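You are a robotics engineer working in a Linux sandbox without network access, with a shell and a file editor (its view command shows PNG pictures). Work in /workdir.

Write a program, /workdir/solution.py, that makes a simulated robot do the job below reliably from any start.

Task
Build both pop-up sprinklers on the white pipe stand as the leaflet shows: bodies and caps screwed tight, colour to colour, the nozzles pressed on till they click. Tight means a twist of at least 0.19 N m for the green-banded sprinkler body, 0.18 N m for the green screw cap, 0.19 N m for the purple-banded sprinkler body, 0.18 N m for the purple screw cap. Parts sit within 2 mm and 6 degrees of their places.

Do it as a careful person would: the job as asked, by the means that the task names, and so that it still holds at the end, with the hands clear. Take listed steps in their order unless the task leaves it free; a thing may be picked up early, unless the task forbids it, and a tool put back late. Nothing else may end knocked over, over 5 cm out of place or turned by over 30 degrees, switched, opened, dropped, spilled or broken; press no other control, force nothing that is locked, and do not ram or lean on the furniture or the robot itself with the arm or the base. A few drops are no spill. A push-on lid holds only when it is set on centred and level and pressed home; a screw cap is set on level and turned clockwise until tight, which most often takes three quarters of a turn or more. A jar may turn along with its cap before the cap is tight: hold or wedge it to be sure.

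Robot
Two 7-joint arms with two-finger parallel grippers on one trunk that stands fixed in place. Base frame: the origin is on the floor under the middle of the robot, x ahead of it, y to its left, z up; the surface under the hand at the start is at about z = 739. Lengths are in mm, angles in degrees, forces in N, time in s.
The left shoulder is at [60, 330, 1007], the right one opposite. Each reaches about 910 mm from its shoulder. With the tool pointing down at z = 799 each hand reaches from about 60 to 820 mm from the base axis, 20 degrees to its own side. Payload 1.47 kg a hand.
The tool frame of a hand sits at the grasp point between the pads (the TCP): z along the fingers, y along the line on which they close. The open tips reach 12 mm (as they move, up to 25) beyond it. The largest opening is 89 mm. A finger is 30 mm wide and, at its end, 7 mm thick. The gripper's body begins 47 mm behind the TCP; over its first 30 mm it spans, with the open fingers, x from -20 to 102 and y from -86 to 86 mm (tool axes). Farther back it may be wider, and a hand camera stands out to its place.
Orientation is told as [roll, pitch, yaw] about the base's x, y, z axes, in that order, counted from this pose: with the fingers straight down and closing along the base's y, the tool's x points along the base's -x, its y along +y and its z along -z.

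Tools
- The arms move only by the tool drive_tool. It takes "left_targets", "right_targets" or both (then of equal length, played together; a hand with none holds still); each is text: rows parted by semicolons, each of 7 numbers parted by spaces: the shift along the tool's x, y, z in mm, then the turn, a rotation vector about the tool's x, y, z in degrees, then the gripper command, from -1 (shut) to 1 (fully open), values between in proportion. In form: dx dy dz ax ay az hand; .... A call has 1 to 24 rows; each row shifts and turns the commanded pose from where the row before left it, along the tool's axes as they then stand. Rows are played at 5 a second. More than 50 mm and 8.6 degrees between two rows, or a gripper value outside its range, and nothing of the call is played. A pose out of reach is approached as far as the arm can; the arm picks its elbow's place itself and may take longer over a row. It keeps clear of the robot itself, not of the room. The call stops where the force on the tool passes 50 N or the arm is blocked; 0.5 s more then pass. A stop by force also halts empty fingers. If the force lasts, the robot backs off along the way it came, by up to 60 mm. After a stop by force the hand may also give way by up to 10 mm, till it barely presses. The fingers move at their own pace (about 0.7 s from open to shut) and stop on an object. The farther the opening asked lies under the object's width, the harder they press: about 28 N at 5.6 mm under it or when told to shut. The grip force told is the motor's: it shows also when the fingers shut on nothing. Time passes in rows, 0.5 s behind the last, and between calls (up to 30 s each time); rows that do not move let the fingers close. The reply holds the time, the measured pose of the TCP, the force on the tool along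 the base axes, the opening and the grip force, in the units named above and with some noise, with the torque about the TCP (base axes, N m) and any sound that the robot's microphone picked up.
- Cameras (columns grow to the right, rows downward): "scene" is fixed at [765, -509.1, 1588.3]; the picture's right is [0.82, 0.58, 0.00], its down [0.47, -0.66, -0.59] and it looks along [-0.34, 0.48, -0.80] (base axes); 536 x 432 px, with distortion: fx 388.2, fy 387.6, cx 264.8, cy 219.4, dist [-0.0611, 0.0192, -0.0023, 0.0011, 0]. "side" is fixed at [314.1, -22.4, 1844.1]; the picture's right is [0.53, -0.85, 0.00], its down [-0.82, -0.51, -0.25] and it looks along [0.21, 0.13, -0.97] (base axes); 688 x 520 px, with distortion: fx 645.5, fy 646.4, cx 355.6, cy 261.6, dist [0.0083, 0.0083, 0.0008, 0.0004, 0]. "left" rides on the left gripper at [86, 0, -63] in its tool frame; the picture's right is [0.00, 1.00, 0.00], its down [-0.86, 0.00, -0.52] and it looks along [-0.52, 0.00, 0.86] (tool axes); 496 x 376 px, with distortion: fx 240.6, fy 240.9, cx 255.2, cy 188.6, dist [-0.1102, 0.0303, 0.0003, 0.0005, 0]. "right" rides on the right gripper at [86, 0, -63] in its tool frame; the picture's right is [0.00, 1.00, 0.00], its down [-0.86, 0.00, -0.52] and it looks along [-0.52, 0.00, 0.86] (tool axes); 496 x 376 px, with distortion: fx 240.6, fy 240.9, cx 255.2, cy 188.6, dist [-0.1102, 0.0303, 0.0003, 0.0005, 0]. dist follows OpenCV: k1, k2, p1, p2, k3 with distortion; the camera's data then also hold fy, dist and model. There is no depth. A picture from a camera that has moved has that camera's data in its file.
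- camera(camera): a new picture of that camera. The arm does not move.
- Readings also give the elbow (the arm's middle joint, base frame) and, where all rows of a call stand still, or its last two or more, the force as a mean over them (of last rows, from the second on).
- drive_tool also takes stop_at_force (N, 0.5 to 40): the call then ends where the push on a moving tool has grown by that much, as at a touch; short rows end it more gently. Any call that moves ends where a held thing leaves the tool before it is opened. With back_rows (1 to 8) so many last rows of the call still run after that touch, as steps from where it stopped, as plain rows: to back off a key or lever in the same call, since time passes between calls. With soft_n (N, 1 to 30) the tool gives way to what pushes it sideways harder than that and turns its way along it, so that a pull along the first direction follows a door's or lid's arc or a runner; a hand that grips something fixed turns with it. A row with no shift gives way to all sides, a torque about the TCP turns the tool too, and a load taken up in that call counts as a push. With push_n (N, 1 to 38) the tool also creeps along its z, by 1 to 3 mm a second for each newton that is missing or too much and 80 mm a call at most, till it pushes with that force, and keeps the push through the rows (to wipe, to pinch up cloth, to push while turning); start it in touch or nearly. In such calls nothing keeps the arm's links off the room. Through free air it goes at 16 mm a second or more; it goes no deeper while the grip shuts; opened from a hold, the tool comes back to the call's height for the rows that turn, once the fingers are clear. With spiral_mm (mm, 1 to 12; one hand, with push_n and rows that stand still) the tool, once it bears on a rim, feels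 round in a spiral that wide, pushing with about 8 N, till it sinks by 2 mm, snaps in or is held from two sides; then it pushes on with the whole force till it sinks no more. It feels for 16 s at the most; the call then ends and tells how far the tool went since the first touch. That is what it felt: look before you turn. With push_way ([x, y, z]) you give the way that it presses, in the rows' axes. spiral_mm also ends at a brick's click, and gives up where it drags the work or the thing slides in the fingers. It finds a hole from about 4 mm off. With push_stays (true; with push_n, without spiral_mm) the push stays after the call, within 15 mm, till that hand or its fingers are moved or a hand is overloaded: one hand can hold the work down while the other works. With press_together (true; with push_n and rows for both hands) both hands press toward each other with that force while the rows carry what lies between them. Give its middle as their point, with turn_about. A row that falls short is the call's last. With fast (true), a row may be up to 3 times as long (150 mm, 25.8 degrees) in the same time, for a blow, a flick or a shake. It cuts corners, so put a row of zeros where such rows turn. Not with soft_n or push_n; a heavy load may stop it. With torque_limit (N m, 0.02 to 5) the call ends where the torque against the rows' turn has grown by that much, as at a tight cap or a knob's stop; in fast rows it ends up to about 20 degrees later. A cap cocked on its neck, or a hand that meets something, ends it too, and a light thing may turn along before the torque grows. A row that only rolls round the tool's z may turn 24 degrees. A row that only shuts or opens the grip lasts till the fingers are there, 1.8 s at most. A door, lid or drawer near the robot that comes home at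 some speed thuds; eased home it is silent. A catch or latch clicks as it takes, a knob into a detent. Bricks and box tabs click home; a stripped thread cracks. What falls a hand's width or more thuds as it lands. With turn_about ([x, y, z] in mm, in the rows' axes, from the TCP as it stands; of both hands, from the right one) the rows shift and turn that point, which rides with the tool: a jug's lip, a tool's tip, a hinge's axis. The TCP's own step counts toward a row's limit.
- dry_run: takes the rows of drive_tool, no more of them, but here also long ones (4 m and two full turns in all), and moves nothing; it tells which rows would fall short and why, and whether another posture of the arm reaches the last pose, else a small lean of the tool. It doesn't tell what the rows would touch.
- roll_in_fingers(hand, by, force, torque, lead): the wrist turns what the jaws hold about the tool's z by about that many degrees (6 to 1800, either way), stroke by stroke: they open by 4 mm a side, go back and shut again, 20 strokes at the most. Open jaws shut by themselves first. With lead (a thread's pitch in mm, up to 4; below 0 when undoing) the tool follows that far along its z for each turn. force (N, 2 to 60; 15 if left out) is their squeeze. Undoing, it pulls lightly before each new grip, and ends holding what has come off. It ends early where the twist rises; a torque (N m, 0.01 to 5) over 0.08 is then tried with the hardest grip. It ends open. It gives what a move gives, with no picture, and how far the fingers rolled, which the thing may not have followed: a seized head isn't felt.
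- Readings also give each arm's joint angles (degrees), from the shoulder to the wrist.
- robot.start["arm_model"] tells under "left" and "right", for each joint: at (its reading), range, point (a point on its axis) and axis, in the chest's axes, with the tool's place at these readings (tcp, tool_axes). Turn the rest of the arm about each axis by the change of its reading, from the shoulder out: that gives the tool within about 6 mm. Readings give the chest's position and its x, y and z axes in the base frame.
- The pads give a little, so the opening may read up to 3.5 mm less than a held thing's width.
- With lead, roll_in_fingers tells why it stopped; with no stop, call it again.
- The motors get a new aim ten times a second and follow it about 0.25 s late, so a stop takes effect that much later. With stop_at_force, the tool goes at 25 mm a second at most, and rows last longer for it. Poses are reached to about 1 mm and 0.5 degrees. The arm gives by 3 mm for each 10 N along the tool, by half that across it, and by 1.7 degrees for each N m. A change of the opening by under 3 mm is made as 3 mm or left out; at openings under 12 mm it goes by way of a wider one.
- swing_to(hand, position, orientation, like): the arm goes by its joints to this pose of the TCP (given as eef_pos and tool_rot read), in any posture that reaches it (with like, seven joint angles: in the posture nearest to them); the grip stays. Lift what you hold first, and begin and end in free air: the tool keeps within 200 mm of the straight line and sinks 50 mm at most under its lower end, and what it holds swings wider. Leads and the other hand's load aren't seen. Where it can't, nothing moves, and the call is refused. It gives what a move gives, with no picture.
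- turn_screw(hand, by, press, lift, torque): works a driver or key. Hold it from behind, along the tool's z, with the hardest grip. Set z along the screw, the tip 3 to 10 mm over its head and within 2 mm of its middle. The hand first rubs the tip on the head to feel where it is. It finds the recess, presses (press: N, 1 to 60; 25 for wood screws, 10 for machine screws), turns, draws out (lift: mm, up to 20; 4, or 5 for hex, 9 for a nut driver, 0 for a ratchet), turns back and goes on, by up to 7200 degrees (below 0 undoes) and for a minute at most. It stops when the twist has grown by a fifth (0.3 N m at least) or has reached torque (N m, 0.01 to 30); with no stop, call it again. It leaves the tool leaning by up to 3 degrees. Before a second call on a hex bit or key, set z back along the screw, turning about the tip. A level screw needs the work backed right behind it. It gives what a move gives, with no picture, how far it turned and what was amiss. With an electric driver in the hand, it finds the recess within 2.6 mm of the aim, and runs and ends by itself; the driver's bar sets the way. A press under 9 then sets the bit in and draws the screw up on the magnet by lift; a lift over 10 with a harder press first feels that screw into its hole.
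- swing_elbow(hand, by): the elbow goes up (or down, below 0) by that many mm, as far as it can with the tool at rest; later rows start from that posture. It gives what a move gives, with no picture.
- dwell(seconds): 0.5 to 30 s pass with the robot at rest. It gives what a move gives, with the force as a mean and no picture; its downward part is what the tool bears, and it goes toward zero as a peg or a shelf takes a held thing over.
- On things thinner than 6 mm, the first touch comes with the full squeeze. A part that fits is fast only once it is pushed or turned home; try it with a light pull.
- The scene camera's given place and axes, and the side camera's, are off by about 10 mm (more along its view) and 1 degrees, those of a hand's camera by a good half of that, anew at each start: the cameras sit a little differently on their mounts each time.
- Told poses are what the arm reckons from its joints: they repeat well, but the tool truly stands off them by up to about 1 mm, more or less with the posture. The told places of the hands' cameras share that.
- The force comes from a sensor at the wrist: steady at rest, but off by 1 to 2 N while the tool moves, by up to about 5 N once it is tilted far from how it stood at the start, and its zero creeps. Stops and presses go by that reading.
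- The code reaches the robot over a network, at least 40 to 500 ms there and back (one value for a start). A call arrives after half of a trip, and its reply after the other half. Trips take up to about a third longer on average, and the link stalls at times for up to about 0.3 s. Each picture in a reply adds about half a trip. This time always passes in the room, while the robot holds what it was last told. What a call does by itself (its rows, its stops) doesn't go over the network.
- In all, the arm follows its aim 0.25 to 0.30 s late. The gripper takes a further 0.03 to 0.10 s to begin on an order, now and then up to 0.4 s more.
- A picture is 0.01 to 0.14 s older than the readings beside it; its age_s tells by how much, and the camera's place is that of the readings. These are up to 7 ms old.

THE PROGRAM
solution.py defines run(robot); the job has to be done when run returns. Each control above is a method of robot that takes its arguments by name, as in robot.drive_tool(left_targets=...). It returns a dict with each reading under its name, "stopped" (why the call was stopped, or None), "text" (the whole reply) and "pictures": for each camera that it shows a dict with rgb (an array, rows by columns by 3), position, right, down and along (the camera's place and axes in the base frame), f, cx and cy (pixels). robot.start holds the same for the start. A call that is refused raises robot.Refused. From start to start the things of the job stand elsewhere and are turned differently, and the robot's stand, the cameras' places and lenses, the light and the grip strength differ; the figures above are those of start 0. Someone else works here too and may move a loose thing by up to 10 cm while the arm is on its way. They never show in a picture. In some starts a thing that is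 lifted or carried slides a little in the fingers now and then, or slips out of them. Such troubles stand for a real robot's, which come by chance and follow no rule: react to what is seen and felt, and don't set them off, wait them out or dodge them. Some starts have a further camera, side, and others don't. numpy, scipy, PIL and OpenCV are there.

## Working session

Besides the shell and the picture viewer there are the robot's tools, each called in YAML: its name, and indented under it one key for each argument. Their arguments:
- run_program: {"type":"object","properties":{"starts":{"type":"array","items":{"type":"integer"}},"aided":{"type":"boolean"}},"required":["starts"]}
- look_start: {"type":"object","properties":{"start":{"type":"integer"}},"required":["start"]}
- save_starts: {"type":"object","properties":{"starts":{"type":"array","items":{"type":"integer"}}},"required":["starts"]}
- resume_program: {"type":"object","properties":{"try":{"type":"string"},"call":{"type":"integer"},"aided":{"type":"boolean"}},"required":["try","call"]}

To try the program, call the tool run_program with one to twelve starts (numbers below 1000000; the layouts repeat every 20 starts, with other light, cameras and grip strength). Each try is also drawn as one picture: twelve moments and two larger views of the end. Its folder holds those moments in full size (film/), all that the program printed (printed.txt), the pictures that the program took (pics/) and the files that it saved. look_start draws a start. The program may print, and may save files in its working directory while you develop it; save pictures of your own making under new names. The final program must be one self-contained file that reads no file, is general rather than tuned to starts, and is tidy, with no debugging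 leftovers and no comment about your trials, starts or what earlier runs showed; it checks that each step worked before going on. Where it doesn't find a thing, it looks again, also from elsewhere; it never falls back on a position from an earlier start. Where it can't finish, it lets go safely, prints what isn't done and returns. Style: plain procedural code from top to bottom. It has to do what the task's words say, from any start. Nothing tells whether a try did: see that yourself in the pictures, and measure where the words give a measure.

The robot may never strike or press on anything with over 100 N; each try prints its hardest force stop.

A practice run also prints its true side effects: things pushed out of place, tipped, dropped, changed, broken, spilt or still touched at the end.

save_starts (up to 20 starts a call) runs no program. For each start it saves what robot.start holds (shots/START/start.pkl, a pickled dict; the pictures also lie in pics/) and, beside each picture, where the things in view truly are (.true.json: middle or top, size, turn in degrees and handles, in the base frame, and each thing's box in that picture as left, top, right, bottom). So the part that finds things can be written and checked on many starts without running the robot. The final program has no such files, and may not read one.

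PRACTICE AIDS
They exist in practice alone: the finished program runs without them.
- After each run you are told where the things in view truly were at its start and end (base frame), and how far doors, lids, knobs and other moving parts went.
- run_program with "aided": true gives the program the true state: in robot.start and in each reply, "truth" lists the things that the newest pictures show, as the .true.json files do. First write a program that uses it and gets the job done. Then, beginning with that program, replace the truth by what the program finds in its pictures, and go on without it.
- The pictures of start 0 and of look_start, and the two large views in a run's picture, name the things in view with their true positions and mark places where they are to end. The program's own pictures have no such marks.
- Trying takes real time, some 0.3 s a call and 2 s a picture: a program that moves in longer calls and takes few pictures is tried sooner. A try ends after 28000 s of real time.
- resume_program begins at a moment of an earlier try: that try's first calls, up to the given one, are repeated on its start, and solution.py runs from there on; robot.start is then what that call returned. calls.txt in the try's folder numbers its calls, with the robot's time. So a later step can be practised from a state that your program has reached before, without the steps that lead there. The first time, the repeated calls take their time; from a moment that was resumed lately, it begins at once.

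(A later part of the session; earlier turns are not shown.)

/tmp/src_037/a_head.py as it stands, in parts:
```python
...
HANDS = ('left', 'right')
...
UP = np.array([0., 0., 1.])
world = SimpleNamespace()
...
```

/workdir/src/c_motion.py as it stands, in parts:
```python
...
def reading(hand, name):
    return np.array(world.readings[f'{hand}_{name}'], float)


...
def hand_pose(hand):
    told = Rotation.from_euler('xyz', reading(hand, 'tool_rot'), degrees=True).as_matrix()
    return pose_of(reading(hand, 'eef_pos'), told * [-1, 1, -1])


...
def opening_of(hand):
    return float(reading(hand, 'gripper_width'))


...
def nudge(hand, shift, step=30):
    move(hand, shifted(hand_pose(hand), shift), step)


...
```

View /workdir/runs/046_start152/film.png

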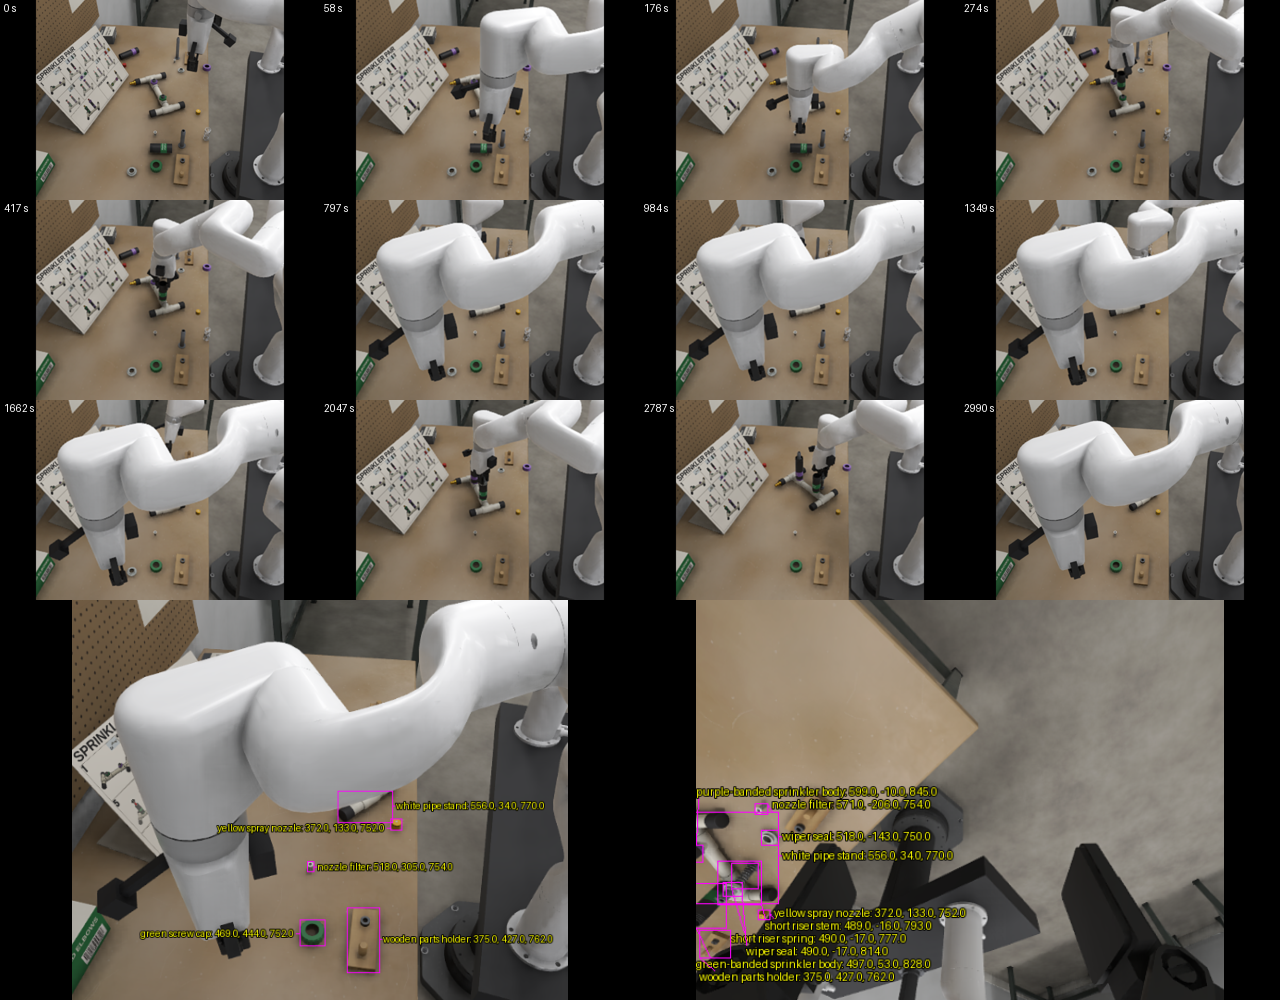

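```bash
cd /workdir && cat dev/mont.py; cat dev/h_resume.py; cat src/z_dev.py; cat build.sh; ls runs/046_start152/film; ls runs/046_start152/pics/*.png | xargs -n1 basename | sort -n | tr '\n' ' '; grep -v drive_tool runs/046_start152/calls.txt | grep -v dwell | awk '{printf "%s:%s:%s ", $1,$2,substr($4,1,3)}'
```

```text
import sys
from PIL import Image
def mont(files,out,cols=2,scale=1.0):
    ims=[Image.open(f).convert('RGB') if isinstance(f,str) else Image.fromarray(f) for f in files]
    ims=[i.resize((int(i.width*scale),int(i.height*scale)),Image.LANCZOS) for i in ims]
    w=max(i.width for i in ims);h=max(i.height for i in ims)
    rows=(len(ims)+cols-1)//cols
    M=Image.new('RGB',(w*cols,h*rows))
    for k,i in enumerate(ims): M.paste(i,((k%cols)*w,(k//cols)*h))
    M.save(out)
if __name__=='__main__':
    mont(sys.argv[4:],sys.argv[1],int(sys.argv[2]),float(sys.argv[3]))


RESUME = '/workdir/runs/037_start104/v171.pkl'
def dev_start():
    d = pickle.load(open(RESUME, 'rb'))
    vars(world).update(mount=d['mount'], table=d['table'], tone=d['tone'], fitted=d['fitted'], rim=d['rim'], surveys=1, finger_views=dict(left=1, right=1))
    for k in ('clutter', 'top'): setattr(world, k, np.unpackbits(d[k]).reshape(CELLS) > 0)
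    K = {k.name: k for k in [*world.kit['green'].values(), *world.kit['purple'].values(), *vars(world.props).values(), stand_kind()]}
    mk = lambda t: t and SimpleNamespace(kind=K[t['name']], **{k: v for k, v in t.items() if k != 'name'})
    world.load, world.stand, world.leaflet = map(mk, (d['load'], d['stand'], d['leaflet'])); world.loose = [mk(t) for t in d['loose']]
    world.opening = {h: opening_of(h) for h in HANDS}
    global fit_part
    old = fit_part
    fit_part = lambda colour, role: role in d['fitted'][colour] or old(colour, role)


import pickle, time
np.set_printoptions(suppress=True, linewidth=200, legacy='1.25')
dev = SimpleNamespace(truth={}, n=0, aim=np.zeros(3), t0=time.time())
def log(*a): print(f"[{world.readings['time_s']:.0f} p{dev.n}]", *a, file=open('log.txt', 'a'))
def dev_note(T):
    for t in T or []:
        old = dev.truth.setdefault(t['name'], [])
        two = t['name'] in ('wiper seal', 'nozzle filter', 'wooden parts holder')
        near = [o for o in old if norm(np.subtract(o['centre'], t['centre'])) < 3 and abs(o['tilt'] - t['tilt']) < 3] if 'tilt' in t else []
        if world.load and all(x in t['name'] for x in world.load.kind.name.split()):
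            c = carried(); d = t['centre'] - placed(c, c.kind.length / 2 * UP)
            if norm(d) < 40:
                tilt = np.degrees(np.arccos(c.turn[2, 2]))
                if norm(d) > 2.2 or abs(tilt - t['tilt']) > 1.6: log('  TRUTH load off', (d @ axes(hand_pose(c.hand))).round(1), 'tilt', t['tilt'], round(tilt, 1))
                continue
        if not near:
            if len(old) > two: log('  TRUTH', t['name'], t['centre'], t.get('yaw'), t.get('tilt'), t.get('foot_top_z'))
            old.append(t)
def dev_start(): dev_note(world.robot.start.get('truth'))
def dev_view(hand, reply):
    dev.n += 1; dev_note(reply.get('truth'))
    d = lambda t: t and dict(name=t.kind.name, **{k: v for k, v in vars(t).items() if k != 'kind'})
    pic = dict(reply['pictures'][hand]); pic['rgb'] = cv2.imencode('.png', pic['rgb'])[1]
    pickle.dump(dict(hand=hand, pic=pic, truth=reply.get('truth'), last={k: v for k, v in world.readings.items() if k not in ('pictures', 'truth')},
                     mount=world.mount, table=world.table, tone=world.tone, fitted=world.fitted, load=d(world.load), stand=d(world.stand), leaflet=d(world.leaflet),
                     loose=[d(t) for t in world.loose], rim=getattr(world, 'rim', None), clutter=np.packbits(world.clutter), top=np.packbits(getattr(world, 'top', world.clutter))), open(f'v{dev.n:03d}.pkl', 'wb'))
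def dev_drive(hand, reply, options):
    more = [l for l in reply['text'].split('\n') if not l.startswith(('left', 'right', 'chest', 'time_s', 'stopped', 'truth', 'stops so', 'hardest'))]
    if more or reply['stopped']: log('  >>', (reply['stopped'] or '')[:200], str(more)[:200], options, opening_of(hand))
def dev_found(tag, thing):
    c = placed(thing, getattr(thing.kind, 'length', 0) / 2 * UP)
    e = min([norm((c - t['centre'])[:2]) for n, T in dev.truth.items() if all(x in n for x in thing.kind.name.split()) for t in T], default=-1)
    log('  ', tag, thing.kind.name, c.round(), thing.rest[1], 'score', round(float(thing.score), 2), round(thing.support, 2), round(thing.merit, 2), 'err', round(e, 1), 'BAD' if e > 4 else '')
def dev_step(hand, aim):
    if aim is not None: dev.aim = aim
    print(f"[{world.readings['time_s']:.0f}]", world.load.kind.name, (carried().foot - [*dev.aim[:2], world.table]).round(1), hand_pose(hand)[3:].round(1), felt(hand)[0].round(1), felt(hand)[1].round(2), opening_of(hand), file=open('steps.txt', 'a'))
#!/bin/bash
cd /workdir
if [ "$1" = final ]; then cat src/[a-y]_*.py | grep -v '#DEV' > solution.py; else cat src/[a-z]_*.py $1 > solution.py; fi
python3 -c "import solution" && wc -l solution.py
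00_0s.png
01_58s.png
02_176s.png
03_274s.png
04_417s.png
05_797s.png
06_984s.png
07_1349s.png
08_1662s.png
09_2047s.png
10_2787s.png
11_2990s.png
000_left.png 000_right.png 000_scene.png 000_side.png 014_left.png 017_left.png 022_left.png 028_left.png 034_left.png 040_left.png 046_left.png 052_left.png 061_right.png 064_right.png 069_right.png 075_right.png 081_right.png 087_right.png 093_right.png 099_right.png 106_left.png 109_left.png 116_left.png 124_left.png 130_left.png 144_left.png 147_left.png 151_left.png 155_left.png 159_left.png 166_left.png 173_left.png 293_left.png 297_left.png 303_right.png 309_right.png 316_right.png 324_right.png 329_right.png 335_left.png 341_left.png 346_left.png 351_left.png 357_left.png 362_left.png 368_right.png 373_right.png 379_right.png 384_right.png 389_right.png 395_right.png 400_right.png 406_right.png 413_right.png 420_right.png 429_right.png 446_left.png 449_left.png 455_left.png 466_left.png 472_left.png 486_right.png 490_right.png 493_right.png 496_right.png 500_right.png 512_right.png 519_right.png 629_right.png 632_right.png 639_left.png 642_left.png 645_left.png 648_left.png 652_left.png 658_left.png 664_left.png 707_left.png 710_left.png 716_right.png 719_right.png 722_right.png 725_right.png 730_right.png 735_right.png 743_right.png 799_right.png 802_right.png 805_right.png 808_right.png 811_right.png 814_right.png 818_right.png 824_right.png 832_right.png 875_right.png 878_right.png 882_right.png 885_right.png 888_right.png 891_right.png 896_right.png 903_right.png 914_left.png 920_left.png 925_left.png 930_left.png 935_left.png 940_left.png 947_right.png 952_right.png 957_right.png 962_right.png 968_right.png 973_right.png 978_right.png 981_right.png 984_right.png 987_right.png 992_right.png 998_right.png 1007_right.png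 1070_right.png 1074_right.png 1078_left.png 1081_left.png 1084_left.png 1087_left.png 1091_left.png 1098_left.png 1106_left.png 1:2.1:swi 2:4.2:swi 3:5.7:swi 4:7.8:swi 5:10.2:swi 6:11.5:swi 11:18.3:cam 14:21.5:cam 18:26.8:cam 23:34.5:cam 28:41.8:cam 33:51.4:cam 38:60.7:cam 43:69.9:cam 50:82.4:cam 53:85.6:cam 57:91.0:cam 62:98.7:cam 67:106.3:cam 72:115.5:cam 77:124.9:cam 82:134.2:cam 87:166.9:cam 90:173.1:cam 96:181.4:cam 103:190.5:cam 108:202.4:cam 120:224.8:cam 123:231.6:cam 126:241.3:cam 129:247.7:cam 133:253.0:cam 139:260.5:cam 145:275.8:cam 257:435.8:cam 260:442.7:cam 266:460.3:cam 271:469.6:cam 278:480.2:cam 285:494.4:cam 290:503.4:cam 296:514.2:cam 301:521.9:cam 306:528.9:cam 311:538.2:cam 316:547.5:cam 321:556.7:cam 327:567.1:cam 332:574.9:cam 337:582.0:cam 342:591.3:cam 347:600.5:cam 352:611.3:cam 357:634.0:cam 362:644.3:cam 369:655.6:cam 376:664.9:cam 384:690.3:cam 396:712.4:swi 400:720.8:cam 403:727.0:cam 409:736.4:cam 420:749.3:cam 425:762.1:cam 435:781.9:swi 439:792.0:cam 442:798.2:cam 445:808.3:cam 448:814.5:cam 452:819.7:cam 464:832.9:cam 470:848.7:cam 577:1011.5:cam 580:1018.2:cam 586:1037.4:cam 589:1044.2:cam 592:1053.6:cam 595:1059.8:cam 599:1066.5:cam 605:1073.8:cam 611:1090.2:cam 653:1138.7:cam 656:1145.1:cam 661:1162.7:cam 664:1169.5:cam 667:1179.6:cam 670:1185.8:cam 675:1192.5:cam 680:1198.9:cam 687:1219.9:cam 742:1283.0:cam 745:1289.3:cam 748:1300.0:cam 751:1306.7:cam 754:1316.9:cam 757:1323.1:cam 761:1331.1:cam 767:1337.9:cam 774:1355.5:cam 817:1406.0:cam 820:1412.3:cam 823:1422.9:cam 826:1429.8:cam 829:1440.1:cam 832:1446.3:cam 837:1453.6:cam 844:1461.5:cam 851:1482.4:swi 855:1488.0:cam 860:1497.3:cam 865:1504.9:cam 870:1514.2:cam 875:1523.3:cam 880:1532.5:cam 887:1545.2:cam 892:1552.9:cam 897:1561.7:cam 902:1571.0:cam 907:1580.2:cam 912:1589.4:cam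 917:1615.8:cam 920:1622.6:cam 923:1633.3:cam 926:1639.7:cam 931:1647.4:cam 937:1654.4:cam 945:1676.6:cam 1008:1748.9:cam 1011:1755.1:cam 1015:1772.7:cam 1018:1779.5:cam 1021:1790.3:cam 1024:1796.4:cam 1028:1802.9:cam 1035:1810.5:cam 1043:1833.8:cam 1486:2289.4:swi 1487:2290.8:swi 1502:2319.2:swi 1517:2346.8:swi 1533:2375.7:swi 1548:2404.2:swi 1563:2432.5:swi 1578:2459.8:swi 1594:2488.7:swi 1609:2517.1:swi 1624:2545.8:swi 1639:2573.6:swi 1655:2602.8:swi 1670:2630.0:swi 1685:2657.0:swi 1701:2685.5:swi 1717:2713.3:swi 1732:2740.8:swi 1748:2770.2:swi 1763:2798.9:swi 1779:2827.5:swi 1795:2855.7:swi 1811:2883.9:swi 1827:2912.9:swi 1842:2941.4:swi 1858:2971.2:swi 
```

```bash
cd /workdir && sed -n '1040,1130p' runs/046_start152/calls.txt | awk '{printf "%s:%s ", $1,$2}'; echo; sed -n '1440,1505p' runs/046_start152/calls.txt | awk '{printf "%s:%s ", $1,$2}'; P=runs/046_start152/pics; python3 dev/mont.py v/a.png 3 1.0 $P/875_right.png $P/878_right.png $P/1084_left.png $P/1087_left.png $P/1091_left.png $P/1098_left.png $P/1106_left.png runs/046_start152/film/09_2047s.png runs/046_start152/film/10_2787s.png
./build.sh
```

```text
1040:1830.5 1041:1832.2 1042:1833.5 1043:1833.8 1044:1836.7 1045:1838.1 1046:1839.1 1047:1840.2 1048:1841.1 1049:1842.1 1050:1843.1 1051:1844.2 1052:1845.1 1053:1846.1 1054:1847.1 1055:1848.0 1056:1849.0 1057:1850.0 1058:1851.0 1059:1851.9 1060:1852.9 1061:1853.9 1062:1854.9 1063:1855.8 1064:1856.9 1065:1857.8 1066:1858.8 1067:1859.8 1068:1860.8 1069:1861.8 1070:1862.8 1071:1863.8 1072:1864.8 1073:1865.8 1074:1866.8 1075:1867.7 1076:1868.7 1077:1869.6 1078:1870.6 1079:1871.5 1080:1872.5 1081:1873.5 1082:1874.7 1083:1875.6 1084:1876.6 1085:1877.6 1086:1878.6 1087:1879.6 1088:1880.6 1089:1881.6 1090:1882.6 1091:1883.5 1092:1884.5 1093:1885.4 1094:1886.4 1095:1887.3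 1096:1888.4 1097:1889.4 1098:1890.3 1099:1891.3 1100:1892.3 1101:1893.3 1102:1894.3 1103:1895.2 1104:1896.2 1105:1897.2 1106:1898.2 1107:1899.1 1108:1900.1 1109:1901.1 1110:1902.1 1111:1903.0 1112:1904.0 1113:1905.0 1114:1905.9 1115:1906.9 1116:1907.9 1117:1908.9 1118:1909.8 1119:1910.9 1120:1912.1 1121:1913.1 1122:1914.0 1123:1915.0 1124:1916.0 1125:1917.0 1126:1918.0 1127:1918.9 1128:1920.0 1129:1921.0 1130:1922.0 
1440:2228.3 1441:2229.3 1442:2230.2 1443:2231.2 1444:2232.2 1445:2233.2 1446:2234.2 1447:2235.3 1448:2236.2 1449:2237.2 1450:2238.2 1451:2239.2 1452:2240.1 1453:2241.1 1454:2242.1 1455:2243.1 1456:2244.0 1457:2245.0 1458:2246.0 1459:2247.0 1460:2247.9 1461:2249.0 1462:2250.0 1463:2251.0 1464:2252.0 1465:2252.9 1466:2253.9 1467:2254.9 1468:2255.9 1469:2256.9 1470:2257.9 1471:2258.8 1472:2259.8 1473:2260.8 1474:2261.9 1475:2262.9 1476:2269.0 1477:2271.5 1478:2272.8 1479:2274.0 1480:2275.9 1481:2277.2 1482:2278.4 1483:2279.7 1484:2281.5 1485:2286.4 1486:2289.4 1487:2290.8 1488:2292.3 1489:2294.3 1490:2295.6 1491:2296.9 1492:2298.2 1493:2300.3 1494:2302.9 1495:2304.0 1496:2305.9 1497:2307.2 1498:2308.4 1499:2309.7 1500:2311.4 1501:2317.2 1502:2319.2 1503:2320.7 1504:2322.7 1505:2324.0 1884 solution.py
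```

View /workdir/v/a.png

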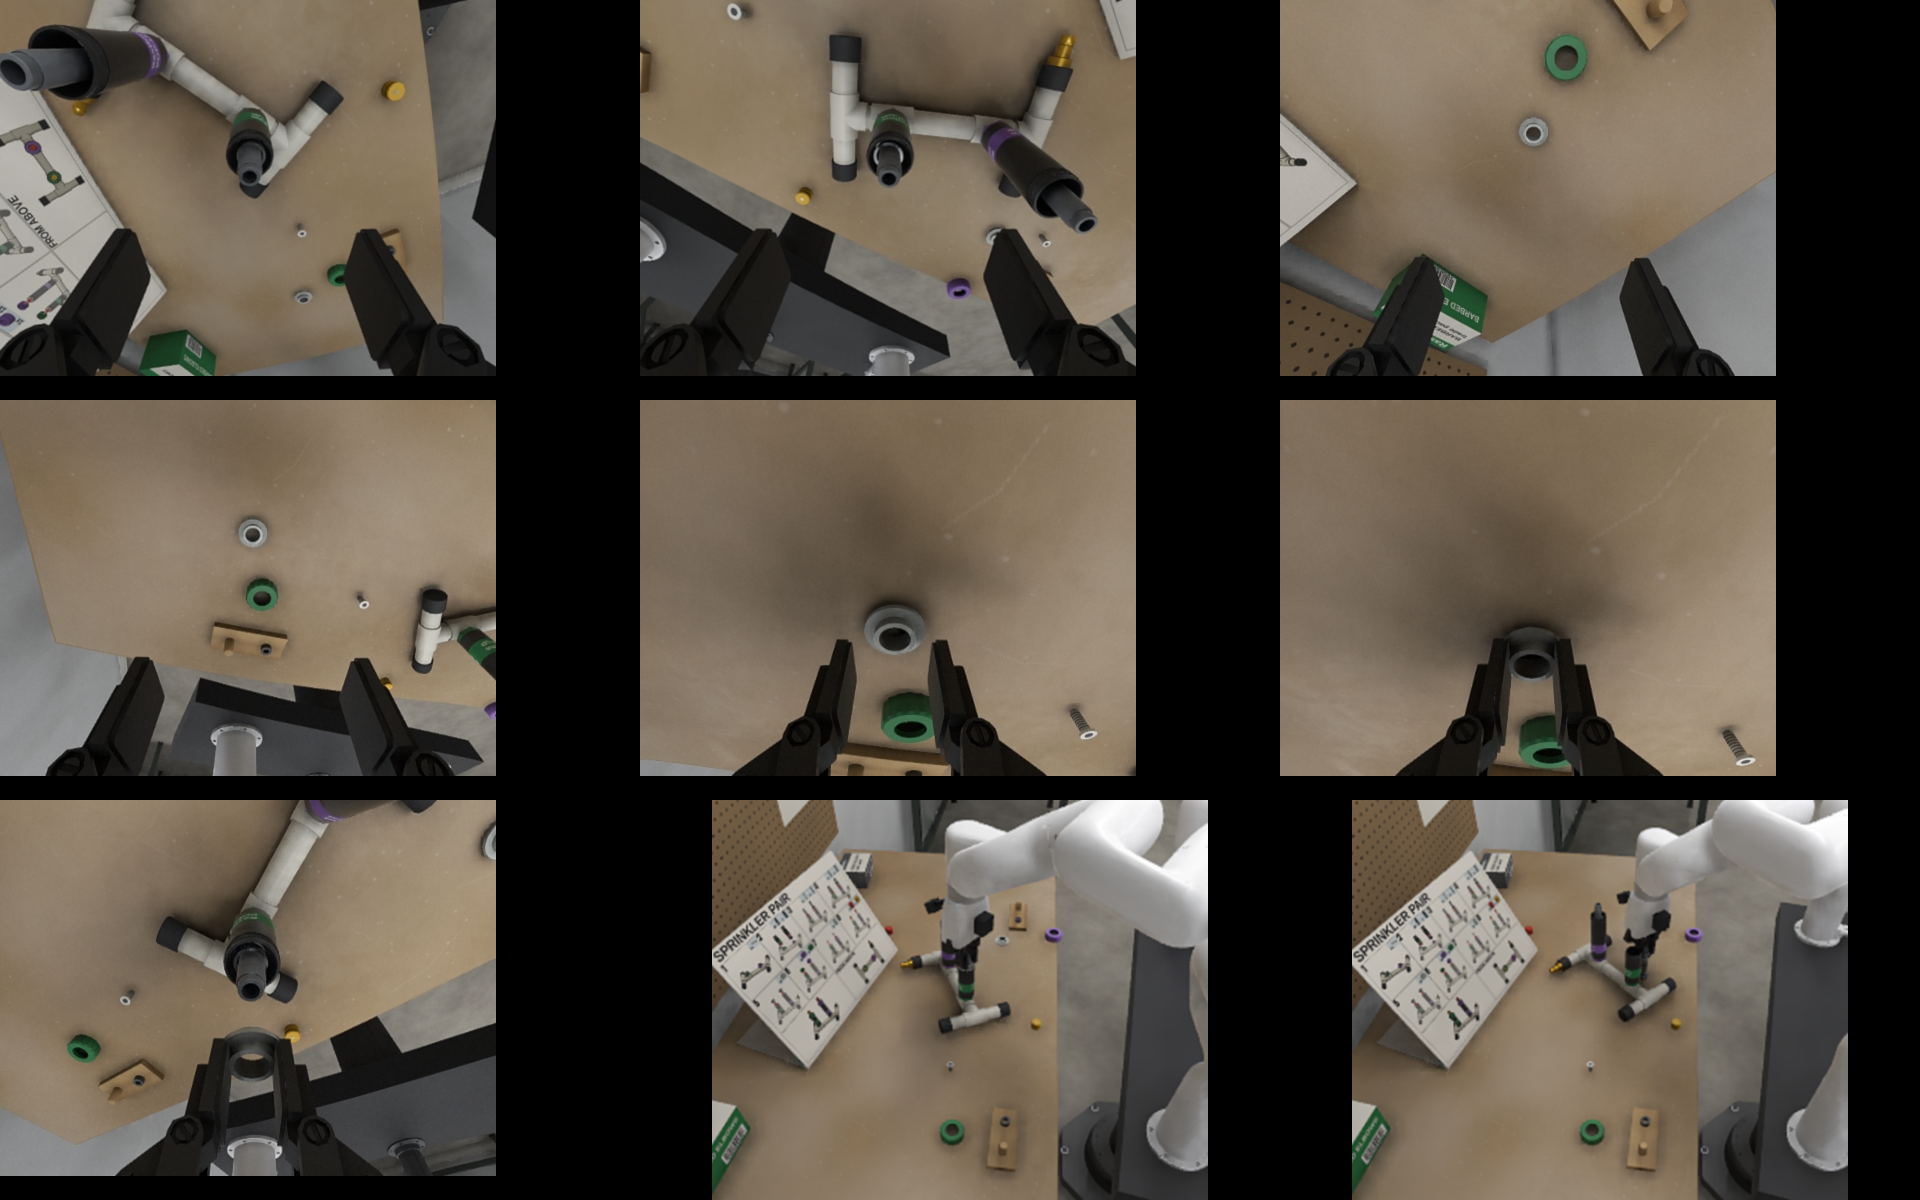

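```bash
cd /workdir && cat > dev/h_seal.py <<'E'


def show(robot, tag, cam='left'):
    for t in robot.camera(camera=cam)['truth']:
        if any(w in t['name'] for w in ('seal', 'short', 'green-b', 'stand')) and t['centre'][1] > 0:
            log('   ', tag, t['name'], t['centre'], t.get('tilt'), t.get('foot_top_z'))

def state(tag, hand='left'):
    log(tag, hand_pose(hand).round(1), reading(hand, 'ft_force'), reading(hand, 'ft_torque'), opening_of(hand), world.clicked)

def run(robot):
    vars(world).update(robot=robot, readings=dict(robot.start), table=743, load=None, clicked=False,
                       opening={h: float(robot.start[h + '_gripper_width']) for h in HANDS})
    hand = 'left'
    world.opening[hand] = 0
    state('start'); show(robot, 'start')
    for i in range(40):
        f = reading(hand, 'ft_force')
        nudge(hand, np.r_[0.15 * f[:2] * (norm(f[:2]) > 1.5), -1.5])
        state(i)
        if i % 4 == 3: show(robot, i)
        if reading(hand, 'ft_force')[2] > 42: break
    show(robot, 'end')
    nudge(hand, 6 * UP); state('up')
    nudge(hand, 4 * UP); state('up')
    nudge(hand, 4 * UP); state('up')
    show(robot, 'end')
E
./build.sh dev/h_seal.py
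```

```text
1911 solution.py
```

resume_program:
  try: "046_start152"
  call: 1064
  aided: true

```text
start 152: the program ran to its end; ended at 1886 s after 34 calls; force stops 0; side effects: pu short seal is still touched; picture: runs/047_start152/film.png
truly, at the start (base frame, mm): white pipe stand middle [590.0, 82.0, 770.0], turned -52.0 degrees; short riser stem middle [400.0, 323.0, 793.0], turned 122.0 degrees; short riser spring middle [314.0, 260.0, 773.0], turned -11.0 degrees; wiper seal middle [547.0, 491.0, 750.0], turned 94.0 degrees; nozzle filter middle [518.0, 305.0, 754.0], turned -167.0 degrees; tall riser stem middle [568.0, -253.0, 810.0], turned -48.0 degrees; tall riser spring middle [507.0, -294.0, 803.0], turned -79.0 degrees; wiper seal middle [518.0, -143.0, 750.0], turned -44.0 degrees; nozzle filter middle [571.0, -206.0, 754.0], turned -112.0 degrees; green-banded sprinkler body middle [472.0, 370.0, 762.0], turned -164.0 degrees; green screw cap middle [469.0, 444.0, 752.0], turned -57.0 degrees; yellow spray nozzle middle [372.0, 133.0, 752.0], turned 98.0 degrees; purple-banded sprinkler body middle [843.0, -193.0, 762.0], turned -126.0 degrees; purple screw cap middle [389.0, -205.0, 752.0], turned 180.0 degrees; red spray nozzle middle [831.0, -94.0, 752.0], turned 44.0 degrees; wooden parts holder middle [501.0, -265.0, 762.0], turned -79.0 degrees
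truly, at the end (base frame, mm): white pipe stand middle [590.0, 78.0, 770.0], turned -53.0 degrees; short riser stem middle [541.0, 117.0, 851.0], turned 88.0 degrees; short riser spring middle [541.0, 118.0, 835.0], turned -25.0 degrees; wiper seal middle [541.0, 118.0, 872.0], turned 50.0 degrees; nozzle filter middle [518.0, 305.0, 754.0], turned -167.0 degrees; tall riser stem middle [615.0, 21.0, 868.0], turned -24.0 degrees; tall riser spring middle [616.0, 20.0, 853.0], turned 30.0 degrees; wiper seal middle [518.0, -143.0, 750.0], turned -44.0 degrees; nozzle filter middle [571.0, -206.0, 754.0], turned -112.0 degrees; green-banded sprinkler body middle [542.0, 117.0, 828.0], turned 17.0 degrees; green screw cap middle [469.0, 444.0, 752.0], turned -57.0 degrees; yellow spray nozzle middle [372.0, 133.0, 752.0], turned 98.0 degrees; purple-banded sprinkler body middle [614.0, 21.0, 845.0], turned -175.0 degrees; purple screw cap middle [389.0, -205.0, 752.0], turned 180.0 degrees; red spray nozzle middle [831.0, -94.0, 752.0], turned 44.0 degrees; leaflet middle [885.0, 178.0, 876.0], turned -94.0 degrees
```

```bash
cd /workdir; cat runs/047_start152/log.txt
```

```text
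[1857 p0] start [541.6 117.  908.7 -24.2  -0.1  -0.1] [-0.3  1.5  5.9] [-0.19  0.01  0.  ] 23.2 False
[1857 p0]     start white pipe stand [590.0, 78.0, 770.0] 0 [743.0, 796.0]
[1857 p0]     start short riser stem [541.0, 117.0, 851.0] 0 [801.0, 900.0]
[1857 p0]     start short riser spring [541.0, 118.0, 835.0] 0 [805.0, 865.0]
[1857 p0]     start wiper seal [541.0, 117.0, 879.0] 0 [872.0, 886.0]
[1857 p0]     start green-banded sprinkler body [542.0, 117.0, 828.0] 0 [785.0, 870.0]
[1858 p0] 0 [541.5 117.4 907.2 -24.2  -0.1  -0. ] [0.1 0.8 5.9] [-0.19 -0.02  0.01] 23.2 False
[1859 p0] 1 [541.4 117.1 905.4 -24.2  -0.1  -0.1] [-0.5  1.5  5.8] [-0.19 -0.03 -0.01] 23.2 False
[1860 p0] 2 [541.3 117.4 903.9 -24.2  -0.1  -0.1] [-0.3  0.7  6.1] [-0.18 -0.05  0.  ] 23.2 False
[1861 p0] 3 [541.3 117.6 902.7 -24.2  -0.1  -0.1] [-0.2  0.3  6. ] [-0.14 -0.04 -0.01] 23.2 False
[1861 p0]     3 white pipe stand [590.0, 78.0, 770.0] 0 [743.0, 796.0]
[1861 p0]     3 short riser stem [541.0, 117.0, 851.0] 0 [801.0, 900.0]
[1861 p0]     3 short riser spring [541.0, 118.0, 835.0] 0 [805.0, 865.0]
[1861 p0]     3 wiper seal [541.0, 117.0, 873.0] 0 [866.0, 880.0]
[1861 p0]     3 green-banded sprinkler body [541.0, 117.0, 828.0] 0 [785.0, 870.0]
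[1862 p0] 4 [541.4 117.8 901.8 -24.2  -0.1  -0.1] [-1.3  1.7  7.5] [-0.15 -0.03 -0.01] 23.2 False
[1864 p0] 5 [541.3 117.8 901.8 -24.2  -0.1  -0. ] [0.1 0.8 9.4] [-0.1   0.02 -0.02] 23.2 False
[1864 p0] 6 [541.4 117.8 901.8 -24.2  -0.1  -0. ] [-2.1  1.3 11.6] [-0.13  0.06  0.01] 23.2 False
[1866 p0] 7 [541.4 117.8 901.8 -24.2   0.    0.1] [-2.2  2.2 14.9] [-0.12  0.08 -0.01] 23.2 False
[1866 p0]     7 white pipe stand [590.0, 78.0, 770.0] 0 [743.0, 796.0]
[1866 p0]     7 short riser stem [541.0, 117.0, 851.0] 0 [801.0, 900.0]
[1866 p0]     7 short riser spring [541.0, 118.0, 835.0] 0 [805.0, 865.0]
[1866 p0]     7 wiper seal [541.0, 117.0, 872.0] 0 [865.0, 879.0]
[1866 p0]     7 green-banded sprinkler body [542.0, 117.0, 828.0] 0 [785.0, 870.0]
[1867 p0] 8 [541.3 117.8 901.7 -24.2  -0.1   0.2] [-2.   1.3 16. ] [-0.14  0.06  0.  ] 23.2 False
[1868 p0] 9 [541.4 117.8 901.7 -24.2   0.    0.3] [-3.6  2.1 19.6] [-0.14  0.09  0.  ] 23.2 False
[1869 p0] 10 [541.3 117.8 901.7 -24.2   0.1   0.5] [-1.7  1.1 19.8] [-0.15  0.07  0.01] 23.2 False
[1870 p0] 11 [541.3 117.7 901.4 -24.2   0.3   0.6] [-3.3  2.2 23.2] [-0.14  0.07 -0.01] 23.2 False
[1870 p0]     11 white pipe stand [590.0, 78.0, 770.0] 0 [743.0, 796.0]
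[1870 p0]     11 short riser stem [542.0, 117.0, 851.0] 0 [801.0, 900.0]
[1870 p0]     11 short riser spring [541.0, 118.0, 835.0] 0 [805.0, 865.0]
[1870 p0]     11 wiper seal [542.0, 117.0, 872.0] 0 [865.0, 879.0]
[1870 p0]     11 green-banded sprinkler body [542.0, 117.0, 828.0] 0 [785.0, 870.0]
[1871 p0] 12 [541.5 117.5 900.2 -24.2   0.3   0.6] [-3.2  2.  23.2] [-0.11  0.07 -0.02] 23.2 False
[1872 p0] 13 [541.5 117.7 899.6 -24.2   0.3   0.8] [-0.9  1.  23.4] [-0.16  0.02 -0.02] 23.2 False
[1873 p0] 14 [541.3 117.5 898.5 -24.2   0.2   0.9] [-1.   1.1 24.5] [-0.18  0.03 -0.01] 23.2 False
[1874 p0] 15 [541.3 117.5 898.5 -24.2   0.2   0.9] [-2.8  2.1 28. ] [-0.17  0.08 -0.02] 23.2 False
[1874 p0]     15 white pipe stand [590.0, 78.0, 770.0] 0 [743.0, 796.0]
[1874 p0]     15 short riser stem [542.0, 117.0, 851.0] 0 [801.0, 900.0]
[1874 p0]     15 short riser spring [541.0, 118.0, 835.0] 0 [805.0, 865.0]
[1874 p0]     15 wiper seal [542.0, 117.0, 872.0] 0 [865.0, 879.0]
[1874 p0]     15 green-banded sprinkler body [542.0, 117.0, 828.0] 0 [785.0, 870.0]
[1876 p0] 16 [541.4 117.4 898.5 -24.3   0.2   0.9] [-3.5  2.6 30. ] [-0.18  0.13 -0.02] 23.2 False
[1876 p0] 17 [541.3 117.5 898.4 -24.3   0.2   1. ] [-2.1  1.7 32.6] [-0.15  0.15 -0.02] 23.2 False
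[1878 p0] 18 [541.3 117.5 898.4 -24.3   0.3   1.1] [-2.7  2.1 34.4] [-0.15  0.16 -0.02] 23.2 False
[1878 p0] 19 [541.3 117.5 898.4 -24.3   0.3   1.1] [-3.4  1.8 37.3] [-0.16  0.2  -0.01] 23.2 False
[1878 p0]     19 white pipe stand [590.0, 78.0, 770.0] 0 [743.0, 796.0]
[1878 p0]     19 short riser stem [542.0, 117.0, 851.0] 0 [801.0, 900.0]
[1878 p0]     19 short riser spring [541.0, 118.0, 835.0] 0 [805.0, 865.0]
[1878 p0]     19 wiper seal [542.0, 117.0, 872.0] 0 [865.0, 879.0]
[1878 p0]     19 green-banded sprinkler body [542.0, 117.0, 828.0] 0 [785.0, 870.0]
[1880 p0] 20 [541.3 117.5 898.4 -24.3   0.3   1.2] [-2.3  1.9 38.6] [-0.14  0.19 -0.02] 23.2 False
[1881 p0] 21 [541.3 117.4 898.4 -24.3   0.3   1.3] [-3.   2.5 40.4] [-0.17  0.2  -0.02] 23.2 False
[1882 p0] 22 [541.3 117.5 898.4 -24.3   0.3   1.4] [-3.7  2.  43.4] [-0.15  0.26  0.  ] 23.2 False
[1882 p0]     end white pipe stand [590.0, 78.0, 770.0] 0 [743.0, 796.0]
[1882 p0]     end short riser stem [542.0, 117.0, 851.0] 0 [801.0, 900.0]
[1882 p0]     end short riser spring [541.0, 118.0, 835.0] 0 [805.0, 865.0]
[1882 p0]     end wiper seal [542.0, 117.0, 872.0] 0 [865.0, 879.0]
[1882 p0]     end green-banded sprinkler body [542.0, 116.0, 828.0] 0 [785.0, 870.0]
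[1883 p0] up [541.2 117.6 898.4 -24.3   0.3   1.5] [ 0.7 -0.6 32.1] [-0.2   0.04 -0.01] 23.2 False
[1884 p0] up [541.1 117.6 898.4 -24.3   0.3   1.5] [ 4.4 -2.8 24.4] [-0.21 -0.08  0.  ] 23.2 False
[1885 p0] up [540.9 117.8 898.4 -24.3   0.3   1.4] [ 6.4 -2.9 18. ] [-0.24 -0.19 -0.04] 23.2 False
[1885 p0]     end white pipe stand [590.0, 78.0, 770.0] 0 [743.0, 796.0]
[1885 p0]     end short riser stem [541.0, 117.0, 851.0] 0 [801.0, 900.0]
[1885 p0]     end short riser spring [541.0, 118.0, 835.0] 0 [805.0, 865.0]
[1885 p0]     end wiper seal [541.0, 118.0, 872.0] 0 [865.0, 879.0]
[1885 p0]     end green-banded sprinkler body [542.0, 117.0, 828.0] 0 [785.0, 870.0]
```

```bash
cd /workdir && cat src/d_vision.py
```

```text
# ---------------------------------------------------------------- cameras and outlines

def make_view(hand, shot):
    return SimpleNamespace(hand=hand, image=shot['rgb'].astype(np.float32), place=np.array(shot['position']),
                           turn=np.c_[shot['right'], shot['down'], shot['along']], lens=shot['dist'],
                           focal=np.array([shot['f'], shot['fy']]), middle=np.array([shot['cx'], shot['cy']]),
                           pose=hand_pose(hand), opening=opening_of(hand),
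                           free=np.ones(shot['rgb'].shape[:2], np.uint8), colours=None)


def take_view(hand):
    world.readings.update(world.robot.dwell(seconds=0.5))
    check_hold()
    reply = world.robot.camera(camera=hand)
    dev_view(hand, reply)  #DEV
    return make_view(hand, reply['pictures'][hand])


def eye(view):
    return view.place + view.turn @ world.mount[view.hand][:3]


def project(view, points, mount=None):
    """Pixels of points in the base frame; mount is the camera's shift and turn from its told place."""
    mount = world.mount[view.hand] if mount is None else mount
    seen = ((points - view.place) @ view.turn - mount[:3]) @ cv2.Rodrigues(np.radians(mount[3:]))[0]
    flat = seen[..., :2] / np.maximum(seen[..., 2:], 5)
    k1, k2, p1, p2, k3 = view.lens
    square = np.minimum(flat[..., :1] ** 2 + flat[..., 1:] ** 2, 3)
    stretch = 1 + square * (k1 + square * (k2 + square * k3)) + 2 * flat @ [[p2], [p1]]
    return (flat * stretch + square * [p2, p1]) * view.focal + view.middle


def cover(view, points):
    """Marks the pixels behind a convex body as hidden."""
    hull = cv2.convexHull(project(view, points).round().astype(np.int32))
    cv2.fillConvexPoly(view.free, hull, 0)
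    cv2.polylines(view.free, [hull], True, 0, 5)


def cover_fingers(view):
    for box, side in product(hand_boxes(view.opening)[:3], (1, -1)):
        box = np.maximum(box, [-99, view.opening / 2, -99])
        cover(view, np.array(list(product(*box.T))) * [1, side, 1] @ axes(view.pose).T + view.pose[:3])
    view.free[:3] = view.free[-45:] = view.free[:, :3] = view.free[:, -3:] = 0
    return view


def lookup(image, pixels):
    index = np.clip(pixels + 0.5, 0, [image.shape[1] - 1, image.shape[0] - 1]).astype(int)
    return image[index[..., 1], index[..., 0]]


def frame_along(axis):
    """A rotation whose z is that axis and whose y is level."""
    return spin('z', heading(axis)) @ spin('y', np.degrees(np.arccos(np.clip(axis[2], -1, 1))))


def rod_outline(tubes, viewer):
    """Points and tangents of the rims and flanks of a stack of tubes that the viewer can see."""
    ring = spin('z', np.arange(3.75, 360, 7.5))
    points, tangents = [], []
    for outer, inner, low, high, _ in filter(lambda tube: tube[4], tubes):
        for radius, height in product({outer, inner} - {0}, (low, high)):
            points.append(ring[:, :, 0] * radius + height * UP)
            tangents.append(ring[:, :, 1])
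        spread = np.degrees(np.arccos(outer / max(norm(viewer[:2]), outer)))
        heights = np.linspace(low, high, int(min(high - low, 20)) + 2)[1:-1, None]
        for flank in spin('z', heading(viewer) + np.array([spread, -spread]))[:, :, 0]:
            points.append(flank * outer + heights * UP)
            tangents.append(np.ones_like(heights) * UP)
    points, tangents = np.vstack(points), np.vstack(tangents)
    rays = viewer - points
    run = (rays[:, :2] ** 2).sum(1) + 1e-9
    nearest = -(points * rays)[:, :2].sum(1) / run
    visible = np.ones(len(points), bool)
    for outer, _, low, high, _ in tubes:
        half = np.sqrt(np.maximum(nearest ** 2 - ((points[:, :2] ** 2).sum(1) - (0.99 * outer) ** 2) / run, 0))
        slab = np.sort(([low + 0.04, high - 0.04] - points[:, 2:]) / (rays[:, 2:] + 1e-9))
        visible &= np.minimum(nearest + half, slab[:, 1]) <= np.maximum(np.maximum(nearest - half, slab[:, 0]), 0)
    return points[visible], tangents[visible]


def outline(rods, viewer):
    pieces = []
    for foot, axis, tubes in rods:
        turn = frame_along(axis)
        points, tangents = rod_outline(tubes, (viewer - foot) @ turn)
        pieces.append([points @ turn.T + foot, tangents @ turn.T])
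    return np.concatenate(pieces, axis=1)


def finger_outline(opening):
    pieces = []
    for (start, end, count), side in product(FINGER_EDGES[:6 if opening < 55 else 4], (1, -1)):
        points = (np.linspace(start, end, count) + [0, opening / 2, tip_length(opening)]) * [1, side, 1]
        pieces.append([points, np.gradient(points, axis=0)])
    return np.concatenate(pieces, axis=1)


def nearest_edges(view, pixels, normals, reach):
    """How far along each normal the likeliest edge lies, and how strong it is."""
    steps = np.arange(-reach - 1.5, reach + 1.51, 0.5)
    profile = 0
    for aside in (-1, 0, 1):
        line = (pixels + aside * normals[:, ::-1] * [-1, 1])[:, None] + steps[:, None] * normals[:, None]
        profile += cv2.remap(view.image, np.float32(line), None, cv2.INTER_CUBIC, borderMode=cv2.BORDER_REPLICATE)
    slope = norm(profile[:, 3:] - profile[:, :-3], axis=2) / 7.8
    before, here, after, steps = slope[:, :-2], slope[:, 1:-1], slope[:, 2:], steps[2:-3] + 0.25
    merit = (here >= before) * (here > after) * (here > 2) * np.sqrt(here) * np.exp(-(steps / reach) ** 2)
    best = np.arange(len(pixels)), merit.argmax(1)
    between = 0.25 * (before - after)[best] / np.minimum((before - 2 * here + after)[best], -1e-6)
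    return steps[best[1]] + np.clip(between, -0.25, 0.25), here[best] * (merit[best] > 0)


def edge_normals(view, points, tangents, mount=None):
    along = project(view, points + 0.1 * tangents, mount) - project(view, points, mount)
    return along[:, ::-1] * [1, -1] / (norm(along, axis=1, keepdims=True) + 1e-12)


def edge_votes(view, points, tangents, shifts):
    """How well an outline lies on the picture's edges at each of many shifts."""
    rise, run = np.gradient(cv2.GaussianBlur(np.sqrt(view.image), (0, 0), 1.2), axis=(0, 1))
    normals, votes = edge_normals(view, points, tangents), np.zeros(len(shifts))
    for point, normal in zip(points, normals):
        if lookup(view.free, project(view, point)):
            pixels = project(view, point + shifts)
            votes += np.sqrt(norm(lookup(run, pixels) * normal[0] + lookup(rise, pixels) * normal[1], axis=1))
    return votes


def grid(half, step, size):
    """Points round zero, a step apart, in so many dimensions."""
    return np.array(list(product(np.arange(-half, half + step / 2, step), repeat=size)))


def fit(sightings, start, spread, reaches):
    """Changes the values till the outlines lie on the edges in the pictures.

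    A sighting is a view, a function that gives an outline as a viewer sees it, and a function that
    turns the values into that outline's turn and origin and the camera's mount.  Returns the
    values and, for each sighting, the share of its outline that lies on an edge.
    """
    def pixels_of(view, place, points, values):
        turn, origin, mount = place(values)
        return project(view, points @ turn.T + origin, mount)

    start, spread = np.array(start, float), np.array(spread, float)
    values, nudges = start.copy(), np.eye(len(start)) * 0.01
    for reach in reaches:
        slopes, misses, weights, support = [np.zeros((0, len(start)))], [[]], [[]], []
        for view, shape, place in sightings:
            turn, origin, mount = place(values)
            points, tangents = shape((eye(view) - origin) @ turn)
            pixels = pixels_of(view, place, points, values)
            free = lookup(view.free, pixels) > 0
            if free.sum() < max(12, 0.25 * len(free)):
                support.append(np.nan)
                continue
            points, pixels = points[free], pixels[free]
            normals = edge_normals(view, points @ turn.T + origin, tangents[free] @ turn.T, mount)
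            miss, strength = nearest_edges(view, pixels, normals, reach)
            slopes.append(np.transpose([((pixels_of(view, place, points, values + nudge) - pixels) * normals).sum(1)
                                        for nudge in nudges]) / 0.01)
            misses.append(miss)
            weights.append(np.minimum(strength / 10, 1))
            support.append(np.mean(np.minimum(strength / 5, 1) * (abs(miss) < 0.8)))
        slopes, misses, weights = np.vstack(slopes), np.concatenate(misses), np.concatenate(weights)
        change = np.zeros(len(start))
        for _ in range(6):
            trust = slopes.T * weights ** 2 / (1 + ((misses - slopes @ change) / (0.22 * reach)) ** 2)
            change = np.linalg.solve(trust @ slopes + np.diag(spread ** -2),
                                     trust @ misses + (start - values) / spread ** 2)
        values += change
    return values, np.array(support)


def finger_sighting(view):
    shape = finger_outline(view.opening)
    view.free[:3] = view.free[-3:] = view.free[:, :3] = view.free[:, -3:] = 0
    return view, lambda viewer: shape, lambda mount: (axes(view.pose), view.pose[:3], mount)


def mount_from_fingers(views):
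    """Where a hand's camera sits on its mount, from the fingers that it sees, and how well they fit."""
    sightings, shifts, votes = [finger_sighting(view) for view in views], grid(21, 1.5, 3) * [1, 1, 1.5], 0
    for view in views:
        points, tangents = finger_outline(view.opening) @ axes(view.pose).T
        votes += edge_votes(view, points + view.pose[:3], tangents, -shifts @ view.turn.T)
    fits = [fit(sightings, np.r_[shift, 0, 0, 0], [10, 10, 20, 1, 1, 1], (5, 4, 3, 2, 2))
            for shift in shifts[np.argsort(-votes)[:8]]]
    mount, support = max(fits, key=lambda result: result[1].mean())
    return mount + ROUNDED_EDGES, support.mean()
```

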